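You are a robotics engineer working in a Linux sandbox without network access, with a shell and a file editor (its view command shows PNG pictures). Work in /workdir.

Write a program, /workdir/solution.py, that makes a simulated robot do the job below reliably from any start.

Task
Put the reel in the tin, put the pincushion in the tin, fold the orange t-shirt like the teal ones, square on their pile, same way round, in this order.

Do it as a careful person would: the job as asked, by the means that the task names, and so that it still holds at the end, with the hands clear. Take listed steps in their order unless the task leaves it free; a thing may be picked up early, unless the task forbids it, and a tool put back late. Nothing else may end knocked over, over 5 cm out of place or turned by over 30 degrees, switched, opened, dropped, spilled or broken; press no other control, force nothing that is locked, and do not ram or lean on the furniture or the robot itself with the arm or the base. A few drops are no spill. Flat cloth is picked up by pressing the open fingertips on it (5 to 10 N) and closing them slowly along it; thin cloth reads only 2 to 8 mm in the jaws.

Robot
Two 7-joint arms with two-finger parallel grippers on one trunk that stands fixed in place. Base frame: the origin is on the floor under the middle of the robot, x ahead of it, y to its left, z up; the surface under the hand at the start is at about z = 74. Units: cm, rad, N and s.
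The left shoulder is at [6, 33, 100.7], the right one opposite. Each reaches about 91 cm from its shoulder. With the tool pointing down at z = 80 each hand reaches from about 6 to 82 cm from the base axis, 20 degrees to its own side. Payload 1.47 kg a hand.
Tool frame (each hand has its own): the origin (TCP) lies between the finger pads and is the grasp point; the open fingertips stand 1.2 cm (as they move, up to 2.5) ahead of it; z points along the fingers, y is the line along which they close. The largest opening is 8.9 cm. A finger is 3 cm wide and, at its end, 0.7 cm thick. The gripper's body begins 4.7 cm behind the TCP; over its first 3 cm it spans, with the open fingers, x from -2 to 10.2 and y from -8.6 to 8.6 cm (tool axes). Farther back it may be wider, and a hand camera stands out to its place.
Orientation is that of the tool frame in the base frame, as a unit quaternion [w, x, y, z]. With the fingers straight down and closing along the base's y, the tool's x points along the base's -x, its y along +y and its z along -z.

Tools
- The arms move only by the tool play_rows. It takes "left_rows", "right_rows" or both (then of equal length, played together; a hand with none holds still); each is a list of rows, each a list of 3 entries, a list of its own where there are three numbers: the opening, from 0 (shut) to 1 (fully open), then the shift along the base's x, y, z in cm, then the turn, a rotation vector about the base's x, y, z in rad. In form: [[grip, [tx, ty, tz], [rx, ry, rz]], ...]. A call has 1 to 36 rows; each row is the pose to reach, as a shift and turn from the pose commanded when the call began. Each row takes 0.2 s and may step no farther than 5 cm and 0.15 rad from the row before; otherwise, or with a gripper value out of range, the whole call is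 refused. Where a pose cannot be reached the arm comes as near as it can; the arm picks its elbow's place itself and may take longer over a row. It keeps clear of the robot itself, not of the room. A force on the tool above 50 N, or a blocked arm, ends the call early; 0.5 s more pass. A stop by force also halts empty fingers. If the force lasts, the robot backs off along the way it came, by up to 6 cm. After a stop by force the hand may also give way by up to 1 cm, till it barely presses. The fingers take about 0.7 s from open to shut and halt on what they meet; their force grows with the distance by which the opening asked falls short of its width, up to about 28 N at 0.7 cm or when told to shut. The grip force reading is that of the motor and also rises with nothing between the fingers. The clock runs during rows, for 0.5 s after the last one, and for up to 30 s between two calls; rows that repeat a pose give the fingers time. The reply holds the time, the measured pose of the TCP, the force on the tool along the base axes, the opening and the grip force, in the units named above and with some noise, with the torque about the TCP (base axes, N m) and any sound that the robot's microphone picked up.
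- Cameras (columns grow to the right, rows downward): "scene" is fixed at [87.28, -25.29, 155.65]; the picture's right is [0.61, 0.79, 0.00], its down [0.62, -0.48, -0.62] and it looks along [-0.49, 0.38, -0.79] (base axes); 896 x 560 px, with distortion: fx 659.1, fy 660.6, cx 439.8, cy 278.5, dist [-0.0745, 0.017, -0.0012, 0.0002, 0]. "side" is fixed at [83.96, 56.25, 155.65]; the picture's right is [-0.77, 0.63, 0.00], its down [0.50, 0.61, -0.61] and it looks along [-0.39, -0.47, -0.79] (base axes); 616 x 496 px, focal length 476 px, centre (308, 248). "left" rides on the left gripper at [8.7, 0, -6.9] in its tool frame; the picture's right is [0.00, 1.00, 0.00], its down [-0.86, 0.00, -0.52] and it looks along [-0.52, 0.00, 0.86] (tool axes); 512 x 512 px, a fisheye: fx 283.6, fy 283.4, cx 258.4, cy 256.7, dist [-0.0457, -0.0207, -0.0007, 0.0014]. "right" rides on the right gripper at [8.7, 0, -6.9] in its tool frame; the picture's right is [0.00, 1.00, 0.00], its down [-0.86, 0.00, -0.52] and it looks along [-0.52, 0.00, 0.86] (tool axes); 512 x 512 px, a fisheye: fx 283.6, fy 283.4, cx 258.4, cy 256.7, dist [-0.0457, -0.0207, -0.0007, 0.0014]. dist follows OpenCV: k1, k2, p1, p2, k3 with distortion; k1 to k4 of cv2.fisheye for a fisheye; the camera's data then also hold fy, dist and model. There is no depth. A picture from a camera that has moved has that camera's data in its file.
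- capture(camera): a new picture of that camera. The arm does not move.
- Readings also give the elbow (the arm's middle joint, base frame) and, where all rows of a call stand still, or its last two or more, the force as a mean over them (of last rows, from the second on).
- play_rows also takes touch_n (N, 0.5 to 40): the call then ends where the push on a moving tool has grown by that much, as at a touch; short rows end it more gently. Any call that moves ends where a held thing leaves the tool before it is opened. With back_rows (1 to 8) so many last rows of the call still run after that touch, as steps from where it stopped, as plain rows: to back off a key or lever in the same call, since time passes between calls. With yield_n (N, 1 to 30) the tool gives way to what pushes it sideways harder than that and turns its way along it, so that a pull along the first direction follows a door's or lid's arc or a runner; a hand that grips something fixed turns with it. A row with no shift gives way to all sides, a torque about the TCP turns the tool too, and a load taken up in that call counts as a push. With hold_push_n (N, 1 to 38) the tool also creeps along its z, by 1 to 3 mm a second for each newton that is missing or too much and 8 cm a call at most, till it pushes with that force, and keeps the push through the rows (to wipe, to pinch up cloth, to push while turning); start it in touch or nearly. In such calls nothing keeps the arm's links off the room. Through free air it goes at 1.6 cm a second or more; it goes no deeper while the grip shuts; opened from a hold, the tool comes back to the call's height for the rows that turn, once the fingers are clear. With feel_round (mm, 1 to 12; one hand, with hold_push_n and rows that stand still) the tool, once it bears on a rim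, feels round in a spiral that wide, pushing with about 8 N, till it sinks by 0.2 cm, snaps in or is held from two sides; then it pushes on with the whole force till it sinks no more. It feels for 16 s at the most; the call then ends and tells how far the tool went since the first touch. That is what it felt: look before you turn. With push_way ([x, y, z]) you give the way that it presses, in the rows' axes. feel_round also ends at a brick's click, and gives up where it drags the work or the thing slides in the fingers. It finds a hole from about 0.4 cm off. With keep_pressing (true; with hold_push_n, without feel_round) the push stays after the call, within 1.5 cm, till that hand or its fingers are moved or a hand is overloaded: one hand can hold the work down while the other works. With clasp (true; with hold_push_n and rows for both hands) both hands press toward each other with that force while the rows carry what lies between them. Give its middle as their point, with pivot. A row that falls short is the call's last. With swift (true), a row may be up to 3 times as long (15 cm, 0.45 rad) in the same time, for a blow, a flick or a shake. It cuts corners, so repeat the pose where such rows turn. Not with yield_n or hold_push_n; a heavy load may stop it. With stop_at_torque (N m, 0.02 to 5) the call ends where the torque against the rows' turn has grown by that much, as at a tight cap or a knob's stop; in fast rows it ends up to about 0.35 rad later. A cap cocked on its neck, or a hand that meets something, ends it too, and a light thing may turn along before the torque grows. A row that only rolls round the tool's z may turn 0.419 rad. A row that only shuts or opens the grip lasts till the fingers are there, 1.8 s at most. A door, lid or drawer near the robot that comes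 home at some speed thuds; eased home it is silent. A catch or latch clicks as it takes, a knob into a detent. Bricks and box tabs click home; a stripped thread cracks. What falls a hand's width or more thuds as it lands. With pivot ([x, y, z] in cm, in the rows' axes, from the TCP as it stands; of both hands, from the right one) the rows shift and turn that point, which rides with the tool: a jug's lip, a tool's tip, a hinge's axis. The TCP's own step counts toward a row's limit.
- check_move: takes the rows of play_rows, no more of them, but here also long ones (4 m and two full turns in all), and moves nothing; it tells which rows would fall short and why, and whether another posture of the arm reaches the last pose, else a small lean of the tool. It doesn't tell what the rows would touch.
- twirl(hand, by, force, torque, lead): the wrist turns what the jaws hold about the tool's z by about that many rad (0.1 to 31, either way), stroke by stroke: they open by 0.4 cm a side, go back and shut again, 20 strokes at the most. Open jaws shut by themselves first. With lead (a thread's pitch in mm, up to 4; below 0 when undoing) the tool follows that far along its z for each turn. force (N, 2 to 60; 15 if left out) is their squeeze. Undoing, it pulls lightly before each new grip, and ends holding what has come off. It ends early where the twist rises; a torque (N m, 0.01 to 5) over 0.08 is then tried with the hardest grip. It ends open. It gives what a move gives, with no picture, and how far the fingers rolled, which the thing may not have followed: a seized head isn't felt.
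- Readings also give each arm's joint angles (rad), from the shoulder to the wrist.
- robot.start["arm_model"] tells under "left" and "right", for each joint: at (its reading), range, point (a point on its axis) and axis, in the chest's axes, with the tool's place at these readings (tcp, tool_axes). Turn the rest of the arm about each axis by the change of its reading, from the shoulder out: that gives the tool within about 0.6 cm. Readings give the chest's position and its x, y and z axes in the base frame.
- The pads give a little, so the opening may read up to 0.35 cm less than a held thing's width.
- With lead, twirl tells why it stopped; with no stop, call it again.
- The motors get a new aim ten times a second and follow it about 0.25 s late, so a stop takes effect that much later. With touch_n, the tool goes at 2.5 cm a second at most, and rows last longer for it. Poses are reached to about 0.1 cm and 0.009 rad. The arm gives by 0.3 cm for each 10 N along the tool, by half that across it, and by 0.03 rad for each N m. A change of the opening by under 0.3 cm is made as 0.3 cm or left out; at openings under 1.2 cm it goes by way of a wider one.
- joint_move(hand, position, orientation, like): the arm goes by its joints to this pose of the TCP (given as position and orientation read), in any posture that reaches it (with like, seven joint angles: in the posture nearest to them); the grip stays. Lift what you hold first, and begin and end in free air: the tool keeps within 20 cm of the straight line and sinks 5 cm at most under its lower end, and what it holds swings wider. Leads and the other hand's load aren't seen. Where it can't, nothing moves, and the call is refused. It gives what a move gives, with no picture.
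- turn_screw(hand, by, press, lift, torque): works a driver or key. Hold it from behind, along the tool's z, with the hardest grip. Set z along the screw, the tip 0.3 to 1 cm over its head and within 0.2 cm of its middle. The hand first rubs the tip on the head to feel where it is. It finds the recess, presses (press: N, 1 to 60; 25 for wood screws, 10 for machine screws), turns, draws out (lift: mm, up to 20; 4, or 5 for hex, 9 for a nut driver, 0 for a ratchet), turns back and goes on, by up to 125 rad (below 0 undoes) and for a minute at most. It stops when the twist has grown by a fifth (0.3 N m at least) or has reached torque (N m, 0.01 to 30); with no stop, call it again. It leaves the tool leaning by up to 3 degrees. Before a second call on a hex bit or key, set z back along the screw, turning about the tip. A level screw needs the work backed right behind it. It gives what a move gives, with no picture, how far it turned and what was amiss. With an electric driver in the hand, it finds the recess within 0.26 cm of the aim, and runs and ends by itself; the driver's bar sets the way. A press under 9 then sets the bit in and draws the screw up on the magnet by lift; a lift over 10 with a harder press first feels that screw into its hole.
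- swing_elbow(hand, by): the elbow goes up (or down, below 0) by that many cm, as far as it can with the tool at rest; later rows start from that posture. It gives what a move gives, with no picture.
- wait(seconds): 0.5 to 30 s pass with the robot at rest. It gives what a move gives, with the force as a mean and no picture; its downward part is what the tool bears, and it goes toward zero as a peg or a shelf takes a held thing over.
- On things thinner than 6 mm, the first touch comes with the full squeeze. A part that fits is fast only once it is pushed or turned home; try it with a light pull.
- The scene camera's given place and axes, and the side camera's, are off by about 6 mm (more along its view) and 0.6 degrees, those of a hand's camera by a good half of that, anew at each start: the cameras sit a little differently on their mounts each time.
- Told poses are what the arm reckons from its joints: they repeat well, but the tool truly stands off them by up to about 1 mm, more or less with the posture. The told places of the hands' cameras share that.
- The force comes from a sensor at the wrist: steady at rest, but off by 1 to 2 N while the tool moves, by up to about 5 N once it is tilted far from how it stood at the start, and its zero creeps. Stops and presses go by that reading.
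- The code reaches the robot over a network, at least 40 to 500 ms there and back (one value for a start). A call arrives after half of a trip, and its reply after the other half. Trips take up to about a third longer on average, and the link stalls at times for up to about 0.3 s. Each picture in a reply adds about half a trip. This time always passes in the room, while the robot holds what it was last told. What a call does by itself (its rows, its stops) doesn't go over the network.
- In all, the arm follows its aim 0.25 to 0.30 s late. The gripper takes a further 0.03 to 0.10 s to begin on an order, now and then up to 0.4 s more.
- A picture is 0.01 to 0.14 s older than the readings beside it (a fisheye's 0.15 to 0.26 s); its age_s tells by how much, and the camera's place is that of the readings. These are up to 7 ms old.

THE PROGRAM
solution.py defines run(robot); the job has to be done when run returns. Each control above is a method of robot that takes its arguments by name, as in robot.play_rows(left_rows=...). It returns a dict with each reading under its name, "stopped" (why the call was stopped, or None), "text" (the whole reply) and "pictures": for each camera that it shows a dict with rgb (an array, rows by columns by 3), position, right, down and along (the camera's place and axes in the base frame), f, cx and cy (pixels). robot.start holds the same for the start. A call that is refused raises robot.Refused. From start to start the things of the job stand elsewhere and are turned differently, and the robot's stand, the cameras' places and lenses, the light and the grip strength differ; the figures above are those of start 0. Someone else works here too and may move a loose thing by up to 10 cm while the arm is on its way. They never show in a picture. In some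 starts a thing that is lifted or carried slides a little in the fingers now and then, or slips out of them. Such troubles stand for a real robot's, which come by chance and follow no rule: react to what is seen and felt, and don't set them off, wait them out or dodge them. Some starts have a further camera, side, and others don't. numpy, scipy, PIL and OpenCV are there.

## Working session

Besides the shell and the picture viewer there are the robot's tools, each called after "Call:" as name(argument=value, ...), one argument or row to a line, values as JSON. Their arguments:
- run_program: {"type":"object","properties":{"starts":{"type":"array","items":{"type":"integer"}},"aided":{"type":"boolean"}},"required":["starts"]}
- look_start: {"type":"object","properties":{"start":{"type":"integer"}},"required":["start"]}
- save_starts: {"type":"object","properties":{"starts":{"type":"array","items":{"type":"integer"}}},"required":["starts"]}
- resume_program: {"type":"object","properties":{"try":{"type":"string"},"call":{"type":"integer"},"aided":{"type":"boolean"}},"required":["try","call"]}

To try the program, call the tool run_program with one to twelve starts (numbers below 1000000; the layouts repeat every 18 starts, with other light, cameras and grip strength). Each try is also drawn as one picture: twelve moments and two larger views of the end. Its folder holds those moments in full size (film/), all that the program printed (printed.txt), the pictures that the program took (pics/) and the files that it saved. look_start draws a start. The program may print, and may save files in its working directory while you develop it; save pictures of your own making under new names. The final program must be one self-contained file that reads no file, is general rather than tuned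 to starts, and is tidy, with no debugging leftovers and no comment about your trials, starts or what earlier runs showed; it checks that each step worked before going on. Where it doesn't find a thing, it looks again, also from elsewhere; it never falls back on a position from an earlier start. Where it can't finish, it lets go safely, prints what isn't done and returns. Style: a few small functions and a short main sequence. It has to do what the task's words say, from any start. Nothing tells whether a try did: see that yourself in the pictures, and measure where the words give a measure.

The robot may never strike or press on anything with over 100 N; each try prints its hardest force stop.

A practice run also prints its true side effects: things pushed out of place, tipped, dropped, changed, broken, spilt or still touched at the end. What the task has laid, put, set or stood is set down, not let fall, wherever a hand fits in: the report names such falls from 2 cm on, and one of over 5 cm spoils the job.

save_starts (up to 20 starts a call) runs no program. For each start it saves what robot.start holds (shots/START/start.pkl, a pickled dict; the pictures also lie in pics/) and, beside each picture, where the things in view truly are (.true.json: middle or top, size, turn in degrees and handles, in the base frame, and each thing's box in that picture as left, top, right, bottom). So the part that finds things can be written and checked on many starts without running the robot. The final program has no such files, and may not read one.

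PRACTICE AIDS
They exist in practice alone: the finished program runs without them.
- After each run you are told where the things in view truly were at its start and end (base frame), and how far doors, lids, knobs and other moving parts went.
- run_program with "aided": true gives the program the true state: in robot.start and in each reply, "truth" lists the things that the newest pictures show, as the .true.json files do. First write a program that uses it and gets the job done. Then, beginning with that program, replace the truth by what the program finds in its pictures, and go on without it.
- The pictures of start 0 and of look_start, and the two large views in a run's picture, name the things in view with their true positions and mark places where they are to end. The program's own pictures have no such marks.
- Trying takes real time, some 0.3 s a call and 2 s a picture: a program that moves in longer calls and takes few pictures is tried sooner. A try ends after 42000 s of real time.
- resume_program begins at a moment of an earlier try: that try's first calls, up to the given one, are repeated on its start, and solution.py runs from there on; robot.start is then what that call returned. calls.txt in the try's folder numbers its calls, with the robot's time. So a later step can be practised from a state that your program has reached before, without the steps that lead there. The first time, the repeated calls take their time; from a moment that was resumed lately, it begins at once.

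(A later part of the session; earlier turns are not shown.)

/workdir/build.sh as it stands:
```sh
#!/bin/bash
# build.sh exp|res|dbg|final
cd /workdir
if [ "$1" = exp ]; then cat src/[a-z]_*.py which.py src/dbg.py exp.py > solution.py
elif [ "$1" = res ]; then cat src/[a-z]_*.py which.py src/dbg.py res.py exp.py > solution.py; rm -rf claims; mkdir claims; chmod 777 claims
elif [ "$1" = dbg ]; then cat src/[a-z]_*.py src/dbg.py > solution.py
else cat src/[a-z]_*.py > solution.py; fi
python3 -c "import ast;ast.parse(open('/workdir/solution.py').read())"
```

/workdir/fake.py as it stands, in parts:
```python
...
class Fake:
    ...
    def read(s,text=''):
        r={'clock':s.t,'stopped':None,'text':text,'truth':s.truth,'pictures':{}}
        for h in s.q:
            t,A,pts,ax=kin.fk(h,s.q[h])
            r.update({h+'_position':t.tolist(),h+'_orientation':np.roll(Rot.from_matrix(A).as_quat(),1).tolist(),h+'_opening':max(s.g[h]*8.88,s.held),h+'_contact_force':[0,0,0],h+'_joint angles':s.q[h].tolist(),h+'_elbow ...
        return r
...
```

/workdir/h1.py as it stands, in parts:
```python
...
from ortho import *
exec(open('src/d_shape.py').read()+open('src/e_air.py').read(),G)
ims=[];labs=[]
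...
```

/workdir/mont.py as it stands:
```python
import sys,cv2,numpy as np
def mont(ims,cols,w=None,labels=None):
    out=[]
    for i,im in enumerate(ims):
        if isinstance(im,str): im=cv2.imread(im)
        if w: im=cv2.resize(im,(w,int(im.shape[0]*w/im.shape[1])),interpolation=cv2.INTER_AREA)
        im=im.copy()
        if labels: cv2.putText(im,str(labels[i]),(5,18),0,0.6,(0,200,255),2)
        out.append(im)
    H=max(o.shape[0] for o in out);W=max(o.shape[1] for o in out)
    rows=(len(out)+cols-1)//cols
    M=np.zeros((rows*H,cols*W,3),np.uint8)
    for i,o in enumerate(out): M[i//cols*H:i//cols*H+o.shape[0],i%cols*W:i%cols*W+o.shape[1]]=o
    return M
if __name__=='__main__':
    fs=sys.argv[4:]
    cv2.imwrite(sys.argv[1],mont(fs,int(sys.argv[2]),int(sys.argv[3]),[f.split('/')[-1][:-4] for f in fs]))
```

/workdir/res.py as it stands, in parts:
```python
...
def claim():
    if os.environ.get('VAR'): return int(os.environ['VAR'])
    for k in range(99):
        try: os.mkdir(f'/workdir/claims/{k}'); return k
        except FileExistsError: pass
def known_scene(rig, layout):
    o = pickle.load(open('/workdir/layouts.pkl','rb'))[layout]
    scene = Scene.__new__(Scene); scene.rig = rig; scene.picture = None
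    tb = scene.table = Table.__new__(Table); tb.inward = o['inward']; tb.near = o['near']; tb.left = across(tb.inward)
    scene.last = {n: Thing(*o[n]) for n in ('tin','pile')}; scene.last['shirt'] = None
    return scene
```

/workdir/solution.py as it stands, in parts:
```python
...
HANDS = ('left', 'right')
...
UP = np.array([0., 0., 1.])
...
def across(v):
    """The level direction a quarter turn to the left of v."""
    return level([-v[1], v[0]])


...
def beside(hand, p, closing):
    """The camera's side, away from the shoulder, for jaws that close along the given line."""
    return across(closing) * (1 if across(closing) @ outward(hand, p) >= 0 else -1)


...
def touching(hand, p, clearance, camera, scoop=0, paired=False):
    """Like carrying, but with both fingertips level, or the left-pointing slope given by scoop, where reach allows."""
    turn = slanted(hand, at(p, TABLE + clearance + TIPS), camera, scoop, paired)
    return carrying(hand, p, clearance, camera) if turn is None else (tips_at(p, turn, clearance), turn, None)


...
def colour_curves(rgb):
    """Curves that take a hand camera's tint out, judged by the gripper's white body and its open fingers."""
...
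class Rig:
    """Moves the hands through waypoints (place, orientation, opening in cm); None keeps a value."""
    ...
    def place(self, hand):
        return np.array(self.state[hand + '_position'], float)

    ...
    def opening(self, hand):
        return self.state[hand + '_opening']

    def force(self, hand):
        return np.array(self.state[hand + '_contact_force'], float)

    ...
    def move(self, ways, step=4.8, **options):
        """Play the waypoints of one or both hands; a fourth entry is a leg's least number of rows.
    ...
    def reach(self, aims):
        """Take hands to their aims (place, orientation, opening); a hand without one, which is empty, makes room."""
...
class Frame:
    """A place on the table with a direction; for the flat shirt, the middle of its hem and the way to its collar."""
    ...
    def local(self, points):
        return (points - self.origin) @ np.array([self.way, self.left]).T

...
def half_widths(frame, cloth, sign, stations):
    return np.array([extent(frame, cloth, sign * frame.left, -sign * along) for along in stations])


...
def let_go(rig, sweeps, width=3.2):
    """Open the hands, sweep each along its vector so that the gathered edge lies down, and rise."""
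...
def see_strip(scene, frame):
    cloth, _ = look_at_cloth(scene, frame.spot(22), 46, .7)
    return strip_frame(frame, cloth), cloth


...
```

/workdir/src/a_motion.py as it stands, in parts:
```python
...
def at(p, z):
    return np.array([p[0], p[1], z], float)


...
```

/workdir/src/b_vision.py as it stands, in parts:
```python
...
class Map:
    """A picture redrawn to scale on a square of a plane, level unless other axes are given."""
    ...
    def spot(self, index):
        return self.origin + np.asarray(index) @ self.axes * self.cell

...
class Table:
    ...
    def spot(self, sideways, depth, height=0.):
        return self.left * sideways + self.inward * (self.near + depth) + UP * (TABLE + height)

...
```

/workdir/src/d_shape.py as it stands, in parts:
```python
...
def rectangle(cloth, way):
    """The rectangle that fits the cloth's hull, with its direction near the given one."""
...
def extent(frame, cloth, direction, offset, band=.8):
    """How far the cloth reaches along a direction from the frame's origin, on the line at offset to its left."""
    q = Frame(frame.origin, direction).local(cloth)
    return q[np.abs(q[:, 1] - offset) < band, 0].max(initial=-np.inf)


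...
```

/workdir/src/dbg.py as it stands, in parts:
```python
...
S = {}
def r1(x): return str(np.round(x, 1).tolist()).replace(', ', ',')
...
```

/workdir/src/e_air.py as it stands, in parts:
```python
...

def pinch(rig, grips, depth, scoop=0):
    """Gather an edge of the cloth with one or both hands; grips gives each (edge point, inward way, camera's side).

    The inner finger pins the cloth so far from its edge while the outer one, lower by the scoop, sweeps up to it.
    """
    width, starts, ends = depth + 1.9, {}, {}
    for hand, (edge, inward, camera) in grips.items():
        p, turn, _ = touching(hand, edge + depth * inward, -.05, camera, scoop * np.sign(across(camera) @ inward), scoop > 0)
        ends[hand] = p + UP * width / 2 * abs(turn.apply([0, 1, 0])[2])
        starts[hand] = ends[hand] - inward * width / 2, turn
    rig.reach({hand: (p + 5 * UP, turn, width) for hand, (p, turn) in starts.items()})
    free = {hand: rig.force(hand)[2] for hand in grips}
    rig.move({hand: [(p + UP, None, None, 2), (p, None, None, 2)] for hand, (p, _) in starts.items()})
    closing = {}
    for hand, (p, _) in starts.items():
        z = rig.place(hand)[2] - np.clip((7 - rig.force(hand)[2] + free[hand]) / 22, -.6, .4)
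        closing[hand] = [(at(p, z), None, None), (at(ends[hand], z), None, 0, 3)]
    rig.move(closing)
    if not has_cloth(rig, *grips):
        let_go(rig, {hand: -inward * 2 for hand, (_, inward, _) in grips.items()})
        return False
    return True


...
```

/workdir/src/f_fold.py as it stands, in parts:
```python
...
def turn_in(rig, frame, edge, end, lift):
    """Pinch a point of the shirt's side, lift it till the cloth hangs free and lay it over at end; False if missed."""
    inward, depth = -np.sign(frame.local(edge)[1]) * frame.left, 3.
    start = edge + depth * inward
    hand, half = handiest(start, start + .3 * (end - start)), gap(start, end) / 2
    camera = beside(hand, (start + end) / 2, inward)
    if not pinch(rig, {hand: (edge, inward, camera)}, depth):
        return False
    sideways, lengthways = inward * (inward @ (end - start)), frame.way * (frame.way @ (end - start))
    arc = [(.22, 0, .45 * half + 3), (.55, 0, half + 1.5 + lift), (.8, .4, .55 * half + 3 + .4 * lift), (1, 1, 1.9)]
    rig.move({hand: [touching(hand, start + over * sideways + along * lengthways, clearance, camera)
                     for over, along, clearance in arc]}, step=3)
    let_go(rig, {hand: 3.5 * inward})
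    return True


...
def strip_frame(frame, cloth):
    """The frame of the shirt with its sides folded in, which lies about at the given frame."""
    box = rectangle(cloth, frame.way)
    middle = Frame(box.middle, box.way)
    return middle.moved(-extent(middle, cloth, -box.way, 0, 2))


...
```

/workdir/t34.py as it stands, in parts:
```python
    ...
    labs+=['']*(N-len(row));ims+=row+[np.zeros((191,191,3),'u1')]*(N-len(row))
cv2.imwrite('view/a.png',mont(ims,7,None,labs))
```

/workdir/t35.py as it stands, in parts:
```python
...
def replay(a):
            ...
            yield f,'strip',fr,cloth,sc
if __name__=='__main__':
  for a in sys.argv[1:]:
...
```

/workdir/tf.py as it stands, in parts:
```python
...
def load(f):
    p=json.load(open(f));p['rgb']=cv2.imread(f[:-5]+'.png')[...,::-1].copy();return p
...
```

```bash
cd /workdir && cat res.py; for d in runs/01[789]_start* runs/023_start* runs/024_start* runs/026_start*; do [ -f $d/log.txt ] || continue; python3 - "$d" <<'E'
import sys
L=[l.strip() for l in open(sys.argv[1]+'/log.txt') if l.startswith('M')]
g=None;out=[];sides=[]
for i,l in enumerate(L):
    if l.startswith('M grip'): g=l[7:]
    if l.startswith('M side'): sides.append(g.replace('True ','').strip('[]'))
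    if l.startswith('M strip'): st=l.split(' L ')[1].split()[0]
    if l.startswith('M across'): out.append(st+' '+g)
if out: print(sys.argv[1][5:].replace('start',''),'L%d'%(int(sys.argv[1].split('start')[1])%18),' '.join(sides),'|',*out)
E
done | cut -c1-150
```

```text
# ---- resume harness
import os
def T(rig):
    rig.picture('scene'); t = shirt_truth(rig)
    return (np.array(t['own_corners']), np.array(t['neck'])) if t else (None, None)
def claim():
    if os.environ.get('VAR'): return int(os.environ['VAR'])
    for k in range(99):
        try: os.mkdir(f'/workdir/claims/{k}'); return k
        except FileExistsError: pass
def known_scene(rig, layout):
    o = pickle.load(open('/workdir/layouts.pkl','rb'))[layout]
    scene = Scene.__new__(Scene); scene.rig = rig; scene.picture = None
    tb = scene.table = Table.__new__(Table); tb.inward = o['inward']; tb.near = o['near']; tb.left = across(tb.inward)
    scene.last = {n: Thing(*o[n]) for n in ('tin','pile')}; scene.last['shirt'] = None
    return scene
017_18 L0 0.41 0.33 0.22 0.41 | [43.5,42.9,43.8] True [0.37, 0.41]
017_19 L1 0.29 0.64 0.4 0.4 | [42.9,42.1,42.0] True [0.32, 0.24]
017_20 L2 0.36 0.41 0.32 0.36 | [41.3,41.5,42.0] True [0.48, 0.77]
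017_21 L3 0.29 0.29 0.2 0.29 | [43.2,42.4,43.1] True [0.4, 0.32]
017_22 L4 0.43 0.37 0.47 0.25 | [42.6,43.1,43.5] True [0.19, 0.37]
017_23 L5 0.4 0.52 0.2 0.56 | [42.8,42.1,41.7] True [0.52, 0.36]
017_24 L6 0.54 0.27 False [3.2 0.31 False [3.2 | [43.3,42.3,42.3] True [0.31, 0.65]
017_25 L7 0.24 0.36 0.24 0.6 | [44.3,42.8,43.1] True [0.32, 0.43]
017_27 L9 0.32 0.25 False [3.19 0.25 False [3.19 | [44.0,43.0,43.5] False [3.19, 3.19] [43.7,43.3,43.9] True [0.11, 0.36]
017_29 L11 0.36 0.24 0.4 | [41.7,42.0,42.2] True [0.4, 0.48]
017_33 L15 0.35 0.24 False [3.19 0.33 0.2 | [43.7,43.2,43.9] False [3.19, 3.23] [43.4,43.0,41.8] True [0.68, 0.33]
017_34 L16 0.38 0.45 False [3.2 0.32 False [3.2 | [42.6,42.0,41.1] True [0.32, 0.35]
018_38 L2 0.36 0.24 0.29 0.29 | [42.3,42.8,43.8] True [0.36, 0.41]
018_40 L4 0.44 0.28 0.39 0.53 | [39.7,40.1,40.4] True [0.32, 0.48]
018_41 L5 0.29 0.48 0.19 0.35 | [44.2,43.3,43.9] True [0.38, 0.51]
018_42 L6 0.16 0.51 0.4 0.35 | [43.7,42.9,43.2] True [0.29, 0.29]
018_44 L8 0.29 0.29 0.2 0.29 | [43.8,43.6,44.5] True [0.32, 0.49]
018_45 L9 0.32 0.24 0.45 | [44.3,43.0,43.6] True [0.35, 0.32]
018_46 L10 0.44 0.48 0.24 0.32 | [42.2,42.8,41.9] True [0.36, 0.68]
018_48 L12 0.24 0.32 0.16 0.41 | [43.3,41.8,42.9] True [0.24, 0.24]
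018_49 L13 0.44 0.24 0.2 0.29 | [43.6,43.3,44.3] True [0.29, 0.53]
018_50 L14 0.28 0.24 0.24 0.28 | [43.8,43.8,44.6] True [0.48, 0.52]
018_52 L16 0.36 0.44 0.2 0.44 0.36 | [43.0,42.4,43.2] True [0.32, 0.56]
018_53 L17 0.43 0.27 0.31 0.43 | [43.3,43.4,43.7] True [0.43, 0.47]
019_54 L0 0.4 0.28 0.2 0.4 | [43.1,42.6,43.4] True [0.48, 0.44]
019_55 L1 0.23 0.33 0.23 0.33 | [43.3,41.8,42.3] True [0.33, 0.33]
019_56 L2 0.35 0.52 0.29 0.49 | [42.3,41.9,42.0] True [0.32, 0.49]
019_57 L3 0.18 0.44 0.44 0.41 | [44.9,43.6,43.9] True [0.22, 0.18]
019_58 L4 0.48 0.36 0.32 0.4 | [41.3,41.1,41.0] True [0.4, 0.52]
019_59 L5 0.36 0.36 0.23 0.36 | [44.0,42.9,43.9] True [0.39, 0.36]
019_61 L7 0.37 0.48 False [3.2 False [3.2 0.2 0.41 | [43.5,42.5,43.1] True [0.48, 0.48]
019_64 L10 0.41 0.61 0.2 0.37 0.31 | [44.4,43.0,43.0] True [0.44, 0.54]
019_65 L11 0.32 0.36 0.32 0.36 | [42.4,42.3,42.7] True [0.36, 0.4]
019_67 L13 0.2 0.44 0.24 | [44.3,43.0,43.7] True [0.24, 0.33]
019_69 L15 0.2 0.24 0.24 | [44.8,43.8,43.9] True [0.48, 0.48]
023_74 L2 0.47 0.25 0.47 0.28 | [41.9,43.2,42.0] True [0.47, 0.37]
023_77 L5 0.48 0.48 0.36 0.31 | [44.1,43.0,44.1] True [0.48, 0.39]
023_78 L6 0.48 0.44 0.48 0.32 | [42.5,41.8,42.4] True [0.41, 0.59]
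023_79 L7 0.32 0.43 0.36 0.36 | [43.8,43.0,44.0] True [0.41, 0.56]
023_80 L8 0.4 0.4 0.29 0.36 | [43.8,42.7,43.5] True [0.33, 0.4]
023_81 L9 0.4 0.44 0.16 0.56 0.24 | [43.8,42.6,43.1] True [0.4, 0.72]
023_82 L10 0.39 0.45 0.25 0.53 | [43.6,42.4,42.9] True [0.39, 0.39]
023_84 L12 0.4 0.32 0.16 0.4 0.23 | [43.4,42.6,43.4] True [0.43, 0.29]
023_86 L14 0.29 0.32 0.19 0.32 | [43.6,42.8,43.3] True [0.51, 0.64]
023_87 L15 0.44 0.59 0.18 0.33 | [44.1,42.4,42.5] True [0.41, 0.33]
023_88 L16 0.36 0.4 0.16 0.4 | [43.6,42.9,43.9] True [0.32, 0.4]
023_89 L17 0.28 0.41 0.2 0.36 | [43.6,42.2,42.5] True [0.36, 0.43]
024_101 L11 0.4 0.48 0.32 0.32 | [42.3,42.1,42.5] True [0.55, 0.55]
024_105 L15 0.48 0.31 0.2 0.36 | [44.5,42.7,43.3] True [0.39, 0.28]
024_106 L16 0.38 0.29 0.26 0.32 | [43.7,42.6,43.5] True [0.38, 0.35]
024_110 L2 0.4 0.44 0.44 0.48 0.2 | [42.8,42.3,42.1] True [0.4, 0.48]
024_72 L0 0.38 0.32 0.24 0.32 | [43.1,42.2,42.8] True [0.45, 0.35]
024_75 L3 0.19 0.25 0.31 | [44.3,43.0,43.5] True [0.37, 0.65]
024_83 L11 0.37 0.28 0.32 0.28 | [42.7,43.1,43.2] True [0.48, 0.6]
024_85 L13 0.29 0.43 0.14 0.29 | [43.9,42.9,43.6] True [0.36, 0.43]
024_92 L2 0.43 0.24 0.43 | [41.7,42.0,43.2] True [0.32, 0.43]
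024_98 L8 0.44 0.48 0.2 0.36 | [44.2,42.6,43.3] True [0.28, 0.24]
026_112 L4 0.4 0.2 0.32 0.32 | [42.1,41.9,42.5] True [0.44, 0.36]
026_148 L4 0.48 0.4 0.36 0.4 | [40.6,40.6,40.6] True [0.61, 0.57]
026_164 L2 0.32 0.4 0.4 0.24 | [42.0,41.6,42.3] True [0.56, 0.56]
026_184 L4 0.48 0.44 0.4 0.4 | [41.4,41.5,42.0] True [0.36, 0.6]
026_220 L4 0.48 0.48 0.39 0.31 | [42.4,42.1,42.1] True [0.31, 0.48]
```

```bash
cd /workdir && cat > t36.py <<'E'
"""t36.py RUN:start ... : the collar end of the last strip before the cross fold"""
from t35 import *
ims=[];labs=[]
for a in sys.argv[1:]:
    last=None
    for f,kind,fr,cloth,sc in replay(a):
        if kind=='strip':
            b=rectangle(cloth,fr.way)
            if b.length>37 and b.width<25: last=(strip_frame(fr,cloth),cloth,sc.picture)
            elif last and b.length<30: break
    if not last: continue
    s,cloth,p=last;v=Map(p,at(s.spot(33),74.7),14,.127,rows=s.way,columns=s.left);im=cv2.convertScaleAbs(v.rgb[...,::-1].copy(),alpha=1.1)
    px=lambda q:tuple(((np.array(q)-v.origin)@v.axes.T/v.cell).astype(int)[::-1].tolist())
    for side in(6.8,-6.8):
        e=extent(s,cloth,s.way,side);cv2.line(im,px(s.spot(e-3.8,side*.95-1.3)),px(s.spot(e-3.8,side*.95+1.3)),(255,255,255),1)
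    ims.append(im);labs.append(a[4:]+' L%d'%(int(a[4:])%18))
cv2.imwrite('view/a.png',mont(ims,6,None,labs))
E
python3 t36.py 029:{239,234,236,237,238,240,241,242,243,244,245} 025:{149,150,151,152,153,154} 023:77 && echo ok
```

```text
ok
```

View /workdir/view/a.png

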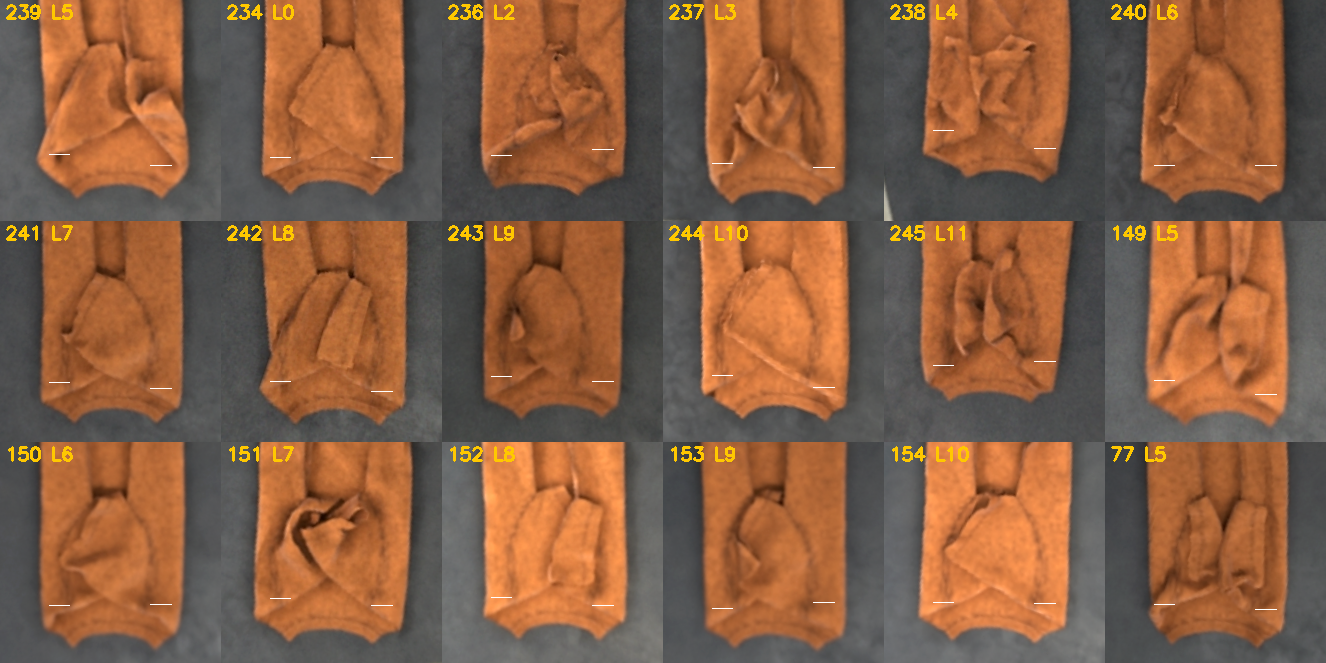

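```bash
cd /workdir && cat > exp.py <<'E'

def pinch2(rig, hand, edge, inward, camera, depth, scoop, force, rows):
    width = depth + 1.9
    p, turn, _ = touching(hand, edge + depth * inward, -.05, camera, scoop * np.sign(across(camera) @ inward))
    end = p + UP * width / 2 * abs(turn.apply([0, 1, 0])[2]); p = end - inward * width / 2
    rig.reach({hand: (p + 5 * UP, turn, width)})
    free = rig.force(hand)[2]
    rig.move({hand: [(p + UP, None, None, 2), (p, None, None, 2)]})
    f1 = rig.force(hand)[2] - free
    dz = np.clip((force - f1) / 22, -.6, .4 + (force - 7) / 22); z = rig.place(hand)[2] - dz
    rig.move({hand: [(at(p, z), None, None), (at(end, z), None, 0, rows)]})
    print(f'd{depth} s{scoop} F{force} r{rows}: first force {f1:.1f} dz {dz:.2f} end force {rig.force(hand)[2] - free:.1f} opening {rig.opening(hand)}')
    return rig.opening(hand)

PLANS = [[(3, 0, 7, 3), (3, 0, 10, 7), (3.8, 5, 10, 7)], [(3, 0, 10, 7)], [(3.8, 0, 10, 7)], [(3, 5, 7, 3)], [(3.8, 5, 10, 7)]]

def run(robot):
    k = claim()
    rig = Rig.__new__(Rig); rig.robot = robot; rig.state = dict(robot.start); rig.jaws = {h: rig.opening(h) for h in HANDS}
    rig.curves = {h: colour_curves(cv2.imread(f'/workdir/runs/029_start235/pics/000_{h}.png')[..., ::-1]) for h in HANDS}
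    scene = known_scene(rig, 1); S['rig'] = rig; S['scene'] = scene
    frame = pickle.load(open('/workdir/frame235.pkl', 'rb')); frame = Frame(*frame)
    for plan in PLANS[k % len(PLANS)]:
        cloth = see_strip(scene, frame)[1]; sign = -1
        q = frame.local(cloth) * (1, sign)
        along = q[np.argmax(q[:, 1] - .35 * q[:, 0]), 0] + 2.2
        width = half_widths(frame, cloth, sign, [along])[0]
        edge, inward = frame.spot(along, sign * width), frame.left
        print('edge', r1(frame.local(edge)), end=' ')
        pinch2(rig, 'left', edge, inward, beside('left', edge + 6 * inward, inward), *plan)
        let_go(rig, {'left': -inward * 2})
E
python3 - <<'E'
import sys;sys.path.insert(0,'/workdir')
from t35 import *
for f,kind,fr,cloth,sc in replay('029:235'):
    if kind=='flat': pickle.dump((fr.origin,fr.way),open('/workdir/frame235.pkl','wb'));print(fr.origin,fr.way);break
E
./build.sh res && cat > /tmp/dexp.py <<'E'
import sys,os,pickle,numpy as np
sys.path.insert(0,'/workdir');os.makedirs('/tmp/dexp',exist_ok=True);os.chdir('/tmp/dexp')
from fake import Fake
os.environ['VAR']='0'
G={};exec(compile(open('/workdir/solution.py').read(),'s','exec'),G);R=Fake(1)
fr=G['Frame'](*pickle.load(open('/workdir/frame235.pkl','rb')))
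R.paint=lambda:[([fr.spot(a,b)+[0,0,.7] for a,b in((0,8),(4,14.5),(20,9),(43,9),(43,-9),(20,-9),(4,-14.5),(0,-8))],(200,100,40))]
G['run'](R)
E
python3 /tmp/dexp.py; ls claims; sed -n 91,95p runs/029_start235/calls.txt
```

```text
[88.59011011 -0.44387848 74.        ] [-0.99999942 -0.00107325  0.        ]
edge [6.0,-14.2] d3 s0 F7 r3: first force 0.0 dz 0.32 end force 0.0 opening 0.3
edge [6.0,-14.2] d3 s0 F10 r7: first force 0.0 dz 0.45 end force 0.0 opening 0.3
edge [6.0,-14.2] d3.8 s5 F10 r7: first force 0.0 dz 0.45 end force 0.0 opening 0.3
91 176.3 s play_rows
92 178.4 s play_rows
93 181.3 s play_rows
94 181.5 s capture
95 188.1 s play_rows
```

Call:
resume_program(
  try="029_start235",
  call=93,
)

```text
start 235: the program ran to its end; ended at 233 s after 18 calls; force stops 0; side effects: none; picture: runs/030_start235/film.png
truly, at the start (base frame, cm): reel middle [49.8, 26.4, 75.5], turned -36.0 degrees; mending tin top [59.5, 43.6, 74.4], turned -48.0 degrees; pincushion middle [53.9, -17.9, 75.6], turned 157.0 degrees; orange t-shirt middle [59.5, 6.0, 76.6], its own corners (two of the hem, then the upper outer ends) [[61.1, 4.9, 74.1], [59.1, 11.3, 74.1], [57.8, 15.3, 74.5], [64.3, -2.7, 74.1]], the middle of its top edge [62.2, 17.2, 74.1], 23% lying open; tin middle [59.5, 43.6, 75.7], turned -48.0 degrees
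truly, at the end (base frame, cm): reel middle [57.8, 41.6, 75.9], turned -48.0 degrees; mending tin top [59.6, 43.6, 74.4], turned -48.0 degrees; pincushion middle [61.8, 45.3, 76.0], turned -106.0 degrees; orange t-shirt middle [65.2, -0.6, 74.8], its own corners (two of the hem, then the upper outer ends) [[83.1, 13.4, 74.2], [83.1, -15.3, 75.2], [54.7, 5.6, 76.1], [57.5, -4.4, 75.6]], the middle of its top edge [45.8, -0.6, 74.2], 56% lying open; tin middle [59.6, 43.6, 75.7], turned -48.0 degrees
edge [6.8,-13.2] d3 s0 F7 r3: first force 3.3 dz 0.17 end force 6.7 opening 0.2
edge [6.8,-13.4] d3 s0 F10 r7: first force 3.7 dz 0.29 end force 7.4 opening 0.0
edge [6.6,-13.8] d3.8 s5 F10 r7: first force 1.1 dz 0.40 end force 6.0 opening 0.0
```

```bash
cd /workdir; cut -c1-200 runs/030_start235/log.txt; cat > t37.py <<'E'
from tf import *
ims=[];labs=[];fr=Frame(*pickle.load(open('frame235.pkl','rb')))
for f in ['runs/029_start235/pics/119_right.json','runs/029_start235/pics/126_right.json','runs/029_start235/pics/169_right.json']+sorted(glob.glob(f'runs/{sys.argv[1]}_start235/c*t.json')):
    p=load(f);v=Map(p,at(fr.spot(10,-8),74.7),13,.08,rows=fr.way,columns=fr.left);im=cv2.convertScaleAbs(v.rgb[...,::-1].copy(),alpha=1.2)
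    px=lambda q:tuple(((np.array(q)-v.origin)@v.axes.T/v.cell).astype(int)[::-1].tolist())
    for s in(-15.4,-10.5): cv2.line(im,px(fr.spot(6,s)),px(fr.spot(7.6,s)),(255,255,255),1)
    ims.append(im);labs.append(f[5:8]+' '+f.split('/')[-1][:4])
cv2.imwrite('view/a.png',mont(ims,3,None,labs))
E
python3 t37.py 030
```

```text
#1 play_ 1 ['look_at_cloth:816', 'see_strip:1349'] t=183.0 r=2074 R[59.9,-4.1,112.0] F[0.1,0.1,-0.3] o=3.2 e=-26 q=[0.4,0.4,0.2,1.1,-0.1,1.5,0.0]
#2 pic c002_right ['look_at_cloth:816', 'see_strip:1349'] 
M strip t183 (s-2.4 d46.2 a177) [12.2,12.3,8.1,9.0,9.1] [12.6,11.9,9.0,8.3,8.1] L [43.1,42.2,42.3] 
#3 play_ 25 ['pinch2:1722', 'run:1746'] t=189.2 r=2088 L[80.8,12.2,81.4] F[0.5,0.3,0.7] o=4.88 e=24 q=[0.3,1.0,-0.1,1.1,-0.1,0.6,0.4] R[37.0,-44.0,120.0] F[0.1,0.2,-0.2] o=8.88 e=-33 q=[-0.1,-0.4,-0.2
#4 play_ 4 ['pinch2:1724', 'run:1746'] t=190.7 r=2103 L[80.9,12.2,76.9] F[0.5,-0.3,4.0] o=4.88 e=24 q=[0.3,1.1,-0.1,1.1,-0.1,0.6,0.4]
#5 play_ 4 ['pinch2:1727', 'run:1746'] t=192.2 r=2128 L[81.0,9.9,77.0] F[-0.3,1.5,7.4] o=0.2 e=23 q=[0.4,1.1,-0.1,1.0,-0.1,0.6,0.4]
#6 play_ 5 ['let_go:1039', 'run:1747'] t=195.5 r=2175 L[80.7,11.8,85.2] F[0.0,0.1,0.4] o=3.2 e=24 q=[0.3,1.0,-0.1,1.1,-0.1,0.7,0.4]
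#7 play_ 24 ['look_at_cloth:816', 'see_strip:1349'] t=201.1 r=2184 L[37.0,36.0,120.0] F[-0.1,0.2,0.0] o=8.88 e=35 q=[0.1,-0.5,-0.1,1.8,-0.1,1.8,0.1] R[59.8,-4.0,111.8] F[-0.2,0.0,-0.9] o=8.88 e=-26 q=
#8 pic c008_right ['look_at_cloth:816', 'see_strip:1349'] 
M strip t201 (s-2.3 d46.5 a177) [11.4,12.7,8.2,8.8,9.0] [12.4,12.1,8.9,8.5,8.2] L [43.4,42.5,42.7] 
#9 play_ 25 ['pinch2:1722', 'run:1746'] t=207.9 r=2196 L[80.9,12.5,81.6] F[0.1,0.1,0.5] o=4.88 e=25 q=[0.3,1.0,-0.0,1.1,-0.2,0.6,0.4] R[37.0,-44.1,120.1] F[-0.1,0.0,-0.5] o=8.88 e=-33 q=[-0.1,-0.4,-0.
#10 play_ 4 ['pinch2:1724', 'run:1746'] t=209.4 r=2210 L[80.9,12.2,76.8] F[-0.5,0.4,4.2] o=4.92 e=24 q=[0.3,1.1,-0.0,1.1,-0.2,0.6,0.4]
#11 play_ 8 ['pinch2:1727', 'run:1746'] t=211.7 r=2250 L[80.9,10.1,77.0] F[-0.3,1.7,7.9] o=0.0 e=23 q=[0.4,1.1,-0.1,1.0,-0.2,0.6,0.5]
#12 play_ 5 ['let_go:1039', 'run:1747'] t=214.5 r=2289 L[80.7,12.0,85.2] F[0.0,-0.2,1.1] o=3.2 e=25 q=[0.3,1.0,-0.0,1.1,-0.1,0.7,0.4]
#13 play_ 24 ['look_at_cloth:816', 'see_strip:1349'] t=220.8 r=2300 L[37.0,36.0,120.0] F[0.1,0.1,0.1] o=8.88 e=34 q=[0.1,-0.5,-0.1,1.8,-0.1,1.8,0.1] R[59.8,-4.2,112.1] F[0.0,0.3,-0.3] o=8.88 e=-26 q=[
#14 pic c014_right ['look_at_cloth:816', 'see_strip:1349'] 
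M strip t221 (s-2.1 d46.4 a177) [11.5,12.7,8.1,8.9,8.9] [12.4,12.3,8.9,8.4,8.1] L [43.2,42.2,42.6] 
#15 play_ 25 ['pinch2:1722', 'run:1746'] t=227.6 r=2314 L[81.0,12.7,81.8] F[0.2,-0.1,0.5] o=5.67 e=26 q=[0.3,1.0,-0.0,1.1,-0.0,0.6,0.3] R[37.0,-43.9,119.9] F[0.0,0.1,-0.1] o=8.88 e=-33 q=[-0.1,-0.4,-0
#16 play_ 4 ['pinch2:1724', 'run:1746'] t=229.1 r=2325 L[81.1,12.6,76.9] F[0.3,-0.1,1.6] o=5.67 e=25 q=[0.3,1.1,-0.0,1.1,-0.0,0.5,0.3]
#17 play_ 8 ['pinch2:1727', 'run:1746'] t=231.4 r=2365 L[81.1,9.7,76.9] F[0.2,1.0,6.5] o=0.0 e=24 q=[0.3,1.1,-0.0,1.1,-0.0,0.5,0.4]
#18 play_ 5 ['let_go:1039', 'run:1747'] t=233.2 r=2394 L[81.0,11.7,85.6] F[0.6,-0.4,0.7] o=3.2 e=25 q=[0.3,0.9,-0.0,1.1,-0.0,0.7,0.3]
```

View /workdir/view/a.png

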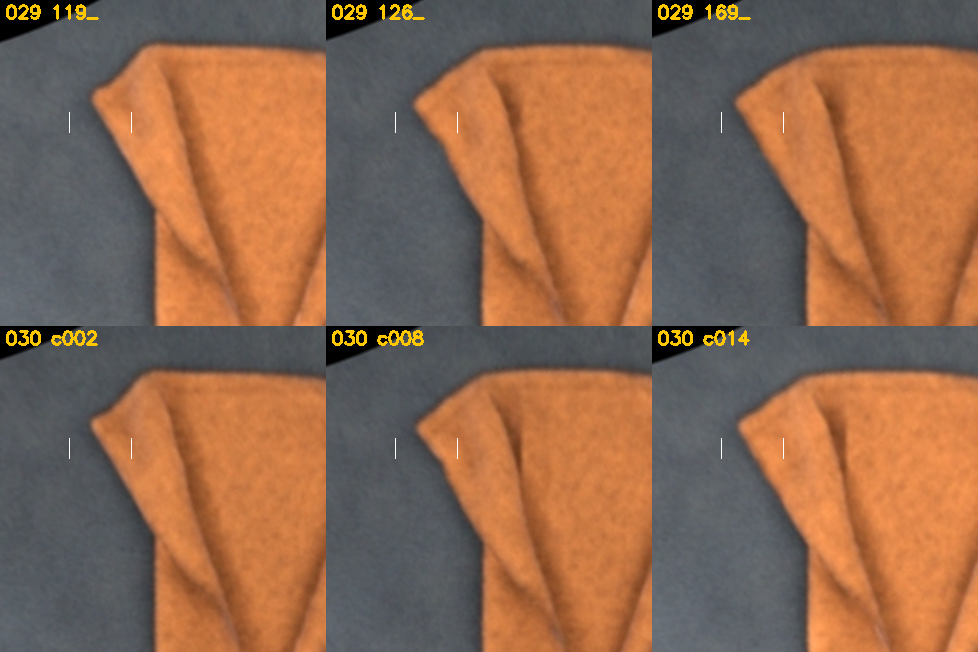

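```bash
cd /workdir && python3 - <<'E'
s=open('exp.py').read()
import re
s=re.sub(r"PLANS = .*","PLANS = [[(0, 3, 0), (0, 3, 12), (0, 3, 0), (-1.8, 2.6, 0), (0, 1.8, 0), (0, 3, 0), (0, 3, 18), (4, 3, 0), (0, 3, 0), (0, 2.2, 12)]]",s)
s=s.replace("+ 2.2\n","+ 2.2 + plan[0]\n").replace("*plan)","*plan[1:], 7, 3)")
open('exp.py','w').write(s)
E
./build.sh res && python3 /tmp/dexp.py | tail -3; ls claims
```

```text
edge [10.0,-13.0] d3 s0 F7 r3: first force 0.0 dz 0.32 end force 0.0 opening 0.3
edge [6.0,-14.2] d3 s0 F7 r3: first force 0.0 dz 0.32 end force 0.0 opening 0.3
edge [6.0,-14.2] d2.2 s12 F7 r3: first force 0.0 dz 0.32 end force 0.0 opening 0.3
```

Call:
resume_program(
  try="029_start235",
  call=93,
)

```text
start 235: the program ran to its end; ended at 358 s after 60 calls; force stops 0; side effects: none; picture: runs/031_start235/film.png
truly, at the start (base frame, cm): reel middle [49.8, 26.4, 75.5], turned -36.0 degrees; mending tin top [59.5, 43.6, 74.4], turned -48.0 degrees; pincushion middle [53.9, -17.9, 75.6], turned 157.0 degrees; orange t-shirt middle [59.5, 6.0, 76.6], its own corners (two of the hem, then the upper outer ends) [[61.1, 4.9, 74.1], [59.1, 11.3, 74.1], [57.8, 15.3, 74.5], [64.3, -2.7, 74.1]], the middle of its top edge [62.2, 17.2, 74.1], 23% lying open; tin middle [59.5, 43.6, 75.7], turned -48.0 degrees
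truly, at the end (base frame, cm): reel middle [57.8, 41.6, 75.9], turned -48.0 degrees; mending tin top [59.6, 43.6, 74.4], turned -48.0 degrees; pincushion middle [61.8, 45.3, 76.0], turned -106.0 degrees; orange t-shirt middle [65.4, -0.6, 74.8], its own corners (two of the hem, then the upper outer ends) [[82.8, 13.5, 74.2], [83.2, -15.2, 75.2], [55.1, 5.8, 76.1], [57.7, -4.3, 75.6]], the middle of its top edge [46.1, -0.3, 74.2], 55% lying open; tin middle [59.6, 43.6, 75.7], turned -48.0 degrees
edge [6.4,-13.4] d3 s0 F7 r3: first force 3.4 dz 0.16 end force 5.1 opening 0.2
edge [7.2,-13.2] d3 s12 F7 r3: first force 1.4 dz 0.25 end force 0.8 opening 0.0
edge [7.8,-12.6] d3 s0 F7 r3: first force 4.1 dz 0.13 end force 6.6 opening 0.15
edge [5.6,-13.4] d2.6 s0 F7 r3: first force 4.3 dz 0.12 end force 6.6 opening 0.15
edge [7.4,-12.8] d1.8 s0 F7 r3: first force 3.9 dz 0.14 end force 5.5 opening 0.0
edge [7.4,-13.4] d3 s0 F7 r3: first force 4.9 dz 0.10 end force 5.9 opening 0.0
edge [7.4,-13.2] d3 s18 F7 r3: first force 0.7 dz 0.29 end force 0.7 opening 0.0
edge [11.4,-10.0] d3 s0 F7 r3: first force 5.4 dz 0.07 end force 7.9 opening 0.0
edge [7.8,-13.4] d3 s0 F7 r3: first force 3.7 dz 0.15 end force 6.8 opening 0.0
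edge [7.6,-13.6] d2.2 s12 F7 r3: first force 1.4 dz 0.25 end force 1.8 opening 0.0
```

```bash
cd /workdir && python3 - <<'E'
s=open('exp.py').read()
import re
s=s.replace("depth, scoop, force, rows):\n    width = depth + 1.9\n","depth, width, shift, force, rows):\n    scoop = 0\n")
s=s.replace("p = end - inward * width / 2","p = end - inward * shift * width / 2").replace("s{scoop}","w{width} sh{shift}")
s=re.sub(r"PLANS = .*","P = (3, 4.9, 1, 7, 3)\nPLANS = [[P, (3, 4.6, 0, 8, 6), P, (2.4, 6.8, 0, 8, 6), P, (3, 4.9, 1, 18, 6), (3, 4.6, 0, 8, 6), (2.4, 6.8, 0, 8, 6)]]",s)
s=s.replace("+ 2.2 + plan[0]\n","+ 2.2\n").replace("*plan[1:], 7, 3)","*plan)")
open('exp.py','w').write(s)
E
./build.sh res && python3 /tmp/dexp.py | tail -4; ls claims
```

```text
edge [6.0,-14.2] d3 w4.9 sh1 F7 r3: first force 0.0 dz 0.32 end force 0.0 opening 0.3
edge [6.0,-14.2] d3 w4.9 sh1 F18 r6: first force 0.0 dz 0.82 end force 0.0 opening 0.3
edge [6.0,-14.2] d3 w4.6 sh0 F8 r6: first force 0.0 dz 0.36 end force 0.0 opening 0.3
edge [6.0,-14.2] d2.4 w6.8 sh0 F8 r6: first force 0.0 dz 0.36 end force 0.0 opening 0.3
```

Call:
resume_program(
  try="029_start235",
  call=93,
)

```text
start 235: the program ran to its end; ended at 337 s after 48 calls; force stops 0; side effects: none; picture: runs/032_start235/film.png
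truly, at the start (base frame, cm): reel middle [49.8, 26.4, 75.5], turned -36.0 degrees; mending tin top [59.5, 43.6, 74.4], turned -48.0 degrees; pincushion middle [53.9, -17.9, 75.6], turned 157.0 degrees; orange t-shirt middle [59.5, 6.0, 76.6], its own corners (two of the hem, then the upper outer ends) [[61.1, 4.9, 74.1], [59.1, 11.3, 74.1], [57.8, 15.3, 74.5], [64.3, -2.7, 74.1]], the middle of its top edge [62.2, 17.2, 74.1], 23% lying open; tin middle [59.5, 43.6, 75.7], turned -48.0 degrees
truly, at the end (base frame, cm): reel middle [57.8, 41.6, 75.9], turned -48.0 degrees; mending tin top [59.6, 43.6, 74.4], turned -48.0 degrees; pincushion middle [61.8, 45.3, 76.0], turned -106.0 degrees; orange t-shirt middle [68.1, 3.9, 74.8], its own corners (two of the hem, then the upper outer ends) [[83.0, 22.6, 74.2], [88.9, -6.8, 75.2], [56.7, 7.7, 76.1], [61.7, -1.5, 75.7]], the middle of its top edge [49.1, -0.3, 74.2], 58% lying open; tin middle [59.6, 43.6, 75.7], turned -48.0 degrees
edge [6.4,-13.4] d3 w4.9 sh1 F7 r3: first force 3.7 dz 0.15 end force 6.0 opening 0.0
edge [7.0,-13.6] d3 w4.6 sh0 F8 r6: first force 5.5 dz 0.11 end force 7.3 opening 0.25
edge [7.4,-15.4] d3 w4.9 sh1 F7 r3: first force 3.4 dz 0.16 end force 6.4 opening 0.0
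edge [7.0,-15.6] d2.4 w6.8 sh0 F8 r6: first force 2.9 dz 0.23 end force 8.0 opening 0.25
edge [7.2,-18.8] d3 w4.9 sh1 F7 r3: first force 4.5 dz 0.11 end force 6.2 opening 0.0
edge [7.4,-18.4] d3 w4.9 sh1 F18 r6: first force 3.5 dz 0.66 end force 11.0 opening 0.2
edge [7.0,-18.8] d3 w4.6 sh0 F8 r6: first force 4.3 dz 0.17 end force 6.0 opening 0.33
edge [6.8,-19.4] d2.4 w6.8 sh0 F8 r6: first force 1.3 dz 0.30 end force 9.1 opening 0.47
```

```bash
cd /workdir && python3 - <<'E'
s=open('src/e_air.py').read()
s=s.replace("def pinch(rig, grips, depth, scoop=0):","def pinch(rig, grips, depth, scoop=0, pinned=True):")
old="""while the outer one, lower by the scoop, sweeps up to it.
"""
assert old in s
s=s.replace(old,old+"    If not pinned, both fingers start on the cloth and meet there, which also takes an edge beside a thick pleat.\n")
s=s.replace("starts[hand] = ends[hand] - inward * width / 2, turn","starts[hand] = ends[hand] - inward * width / 2 * pinned, turn")
s=s.replace("(at(ends[hand], z), None, 0, 3)]","(at(ends[hand], z), None, 0, 3 if pinned else 6)]")
open('src/e_air.py','w').write(s)
s=open('src/f_fold.py').read()
old="    if not pinch(rig, {hand: (edge, inward, camera)}, depth):\n"
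assert old in s
s=s.replace(old,"    if not any(pinch(rig, {hand: (edge, inward, camera)}, depth, pinned=pinned) for pinned in (True, False)):\n")
open('src/f_fold.py','w').write(s)
E
./build.sh final
cat > t38.py <<'E'
from t35 import *
from multiprocessing import Pool
def one(a):
    last=bun=None
    try:
      for f,kind,fr,cloth,sc in replay(a):
        if kind=='strip':
            b=rectangle(cloth,fr.way)
            if b.length>37 and b.width<25: last=(strip_frame(fr,cloth),cloth)
            elif last and b.length<30: break
    except Failed: pass
    return a,last and (last[0].origin,last[0].way,last[1])
if __name__=='__main__':
    A=[d[5:8]+':'+d.split('start')[1] for d in sorted(glob.glob('runs/02[3459]_start*')+glob.glob('runs/019_start*'))]
    R=[r for r in Pool(6).map(one,A) if r[1]];pickle.dump(R,open('strips.pkl','wb'));print(len(R))
E
timeout 550 python3 t38.py; cat > t39.py <<'E'
from tf import *
out=[]
for a,(o,w,cloth) in pickle.load(open('strips.pkl','rb')):
    s=Frame(o,w);q=s.local(cloth);row=[]
    for sign in(1,-1):
        end=extent(s,cloth,s.way,sign*6.8);c=q[np.argmax(q@(.35,sign))]*(1,sign)
        row+=[end-c[0]+.47*(c[1]-6.6)]
    out.append((max(row),a,np.round(row,1)))
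print(' | '.join(f'{a[4:]} L{int(a[4:])%18} {r}' for m,a,r in sorted(out,key=lambda r:-r[0])))
E
python3 t39.py
```

```text
55
80 L8 [3.2 5. ] | 105 L15 [4.1 4.9] | 239 L5 [4.6 4. ] | 84 L12 [2.2 4.4] | 86 L14 [2.6 4. ] | 154 L10 [2.7 4. ] | 242 L8 [3.7 3.8] | 149 L5 [3.8 2.4] | 236 L2 [2.7 3.8] | 58 L4 [2.  3.7] | 55 L1 [3.6 2.7] | 98 L8 [2.8 3.6] | 234 L0 [3.6 3.2] | 245 L11 [1.5 3.5] | 92 L2 [1.4 3.5] | 152 L8 [3.5 2.7] | 77 L5 [2.4 3.5] | 240 L6 [2.3 3.4] | 81 L9 [3.4 2.9] | 89 L17 [3.3 1.7] | 241 L7 [3.3 2.8] | 54 L0 [1.6 3.3] | 67 L13 [3.3 2.6] | 83 L11 [1.9 3.3] | 85 L13 [3.2 2.3] | 244 L10 [3.2 3. ] | 151 L7 [2.6 3.1] | 110 L2 [2.7 3.1] | 101 L11 [1.7 3.1] | 72 L0 [3.  2.1] | 65 L11 [1.8 3. ] | 153 L9 [1.9 3. ] | 64 L10 [2.9 2.4] | 79 L7 [2.5 2.9] | 87 L15 [2.9 2.8] | 82 L10 [2.8 2.8] | 237 L3 [2.6 2.8] | 75 L3 [2.8 1.6] | 61 L7 [2.7 2.5] | 155 L11 [1.8 2.7] | 243 L9 [1.9 2.7] | 56 L2 [1.9 2.7] | 150 L6 [1.7 2.7] | 78 L6 [2.1 2.6] | 147 L3 [2.6 2.3] | 238 L4 [2.3 2.5] | 59 L5 [2.5 2.4] | 57 L3 [2.4 1.7] | 146 L2 [1.8 2.4] | 88 L16 [2.3 1.9] | 235 L1 [2.1 2.3] | 106 L16 [2.3 2.2] | 69 L15 [2.2 1.9] | 74 L2 [2.1 1.5] | 130 L4 [-inf -inf]
```

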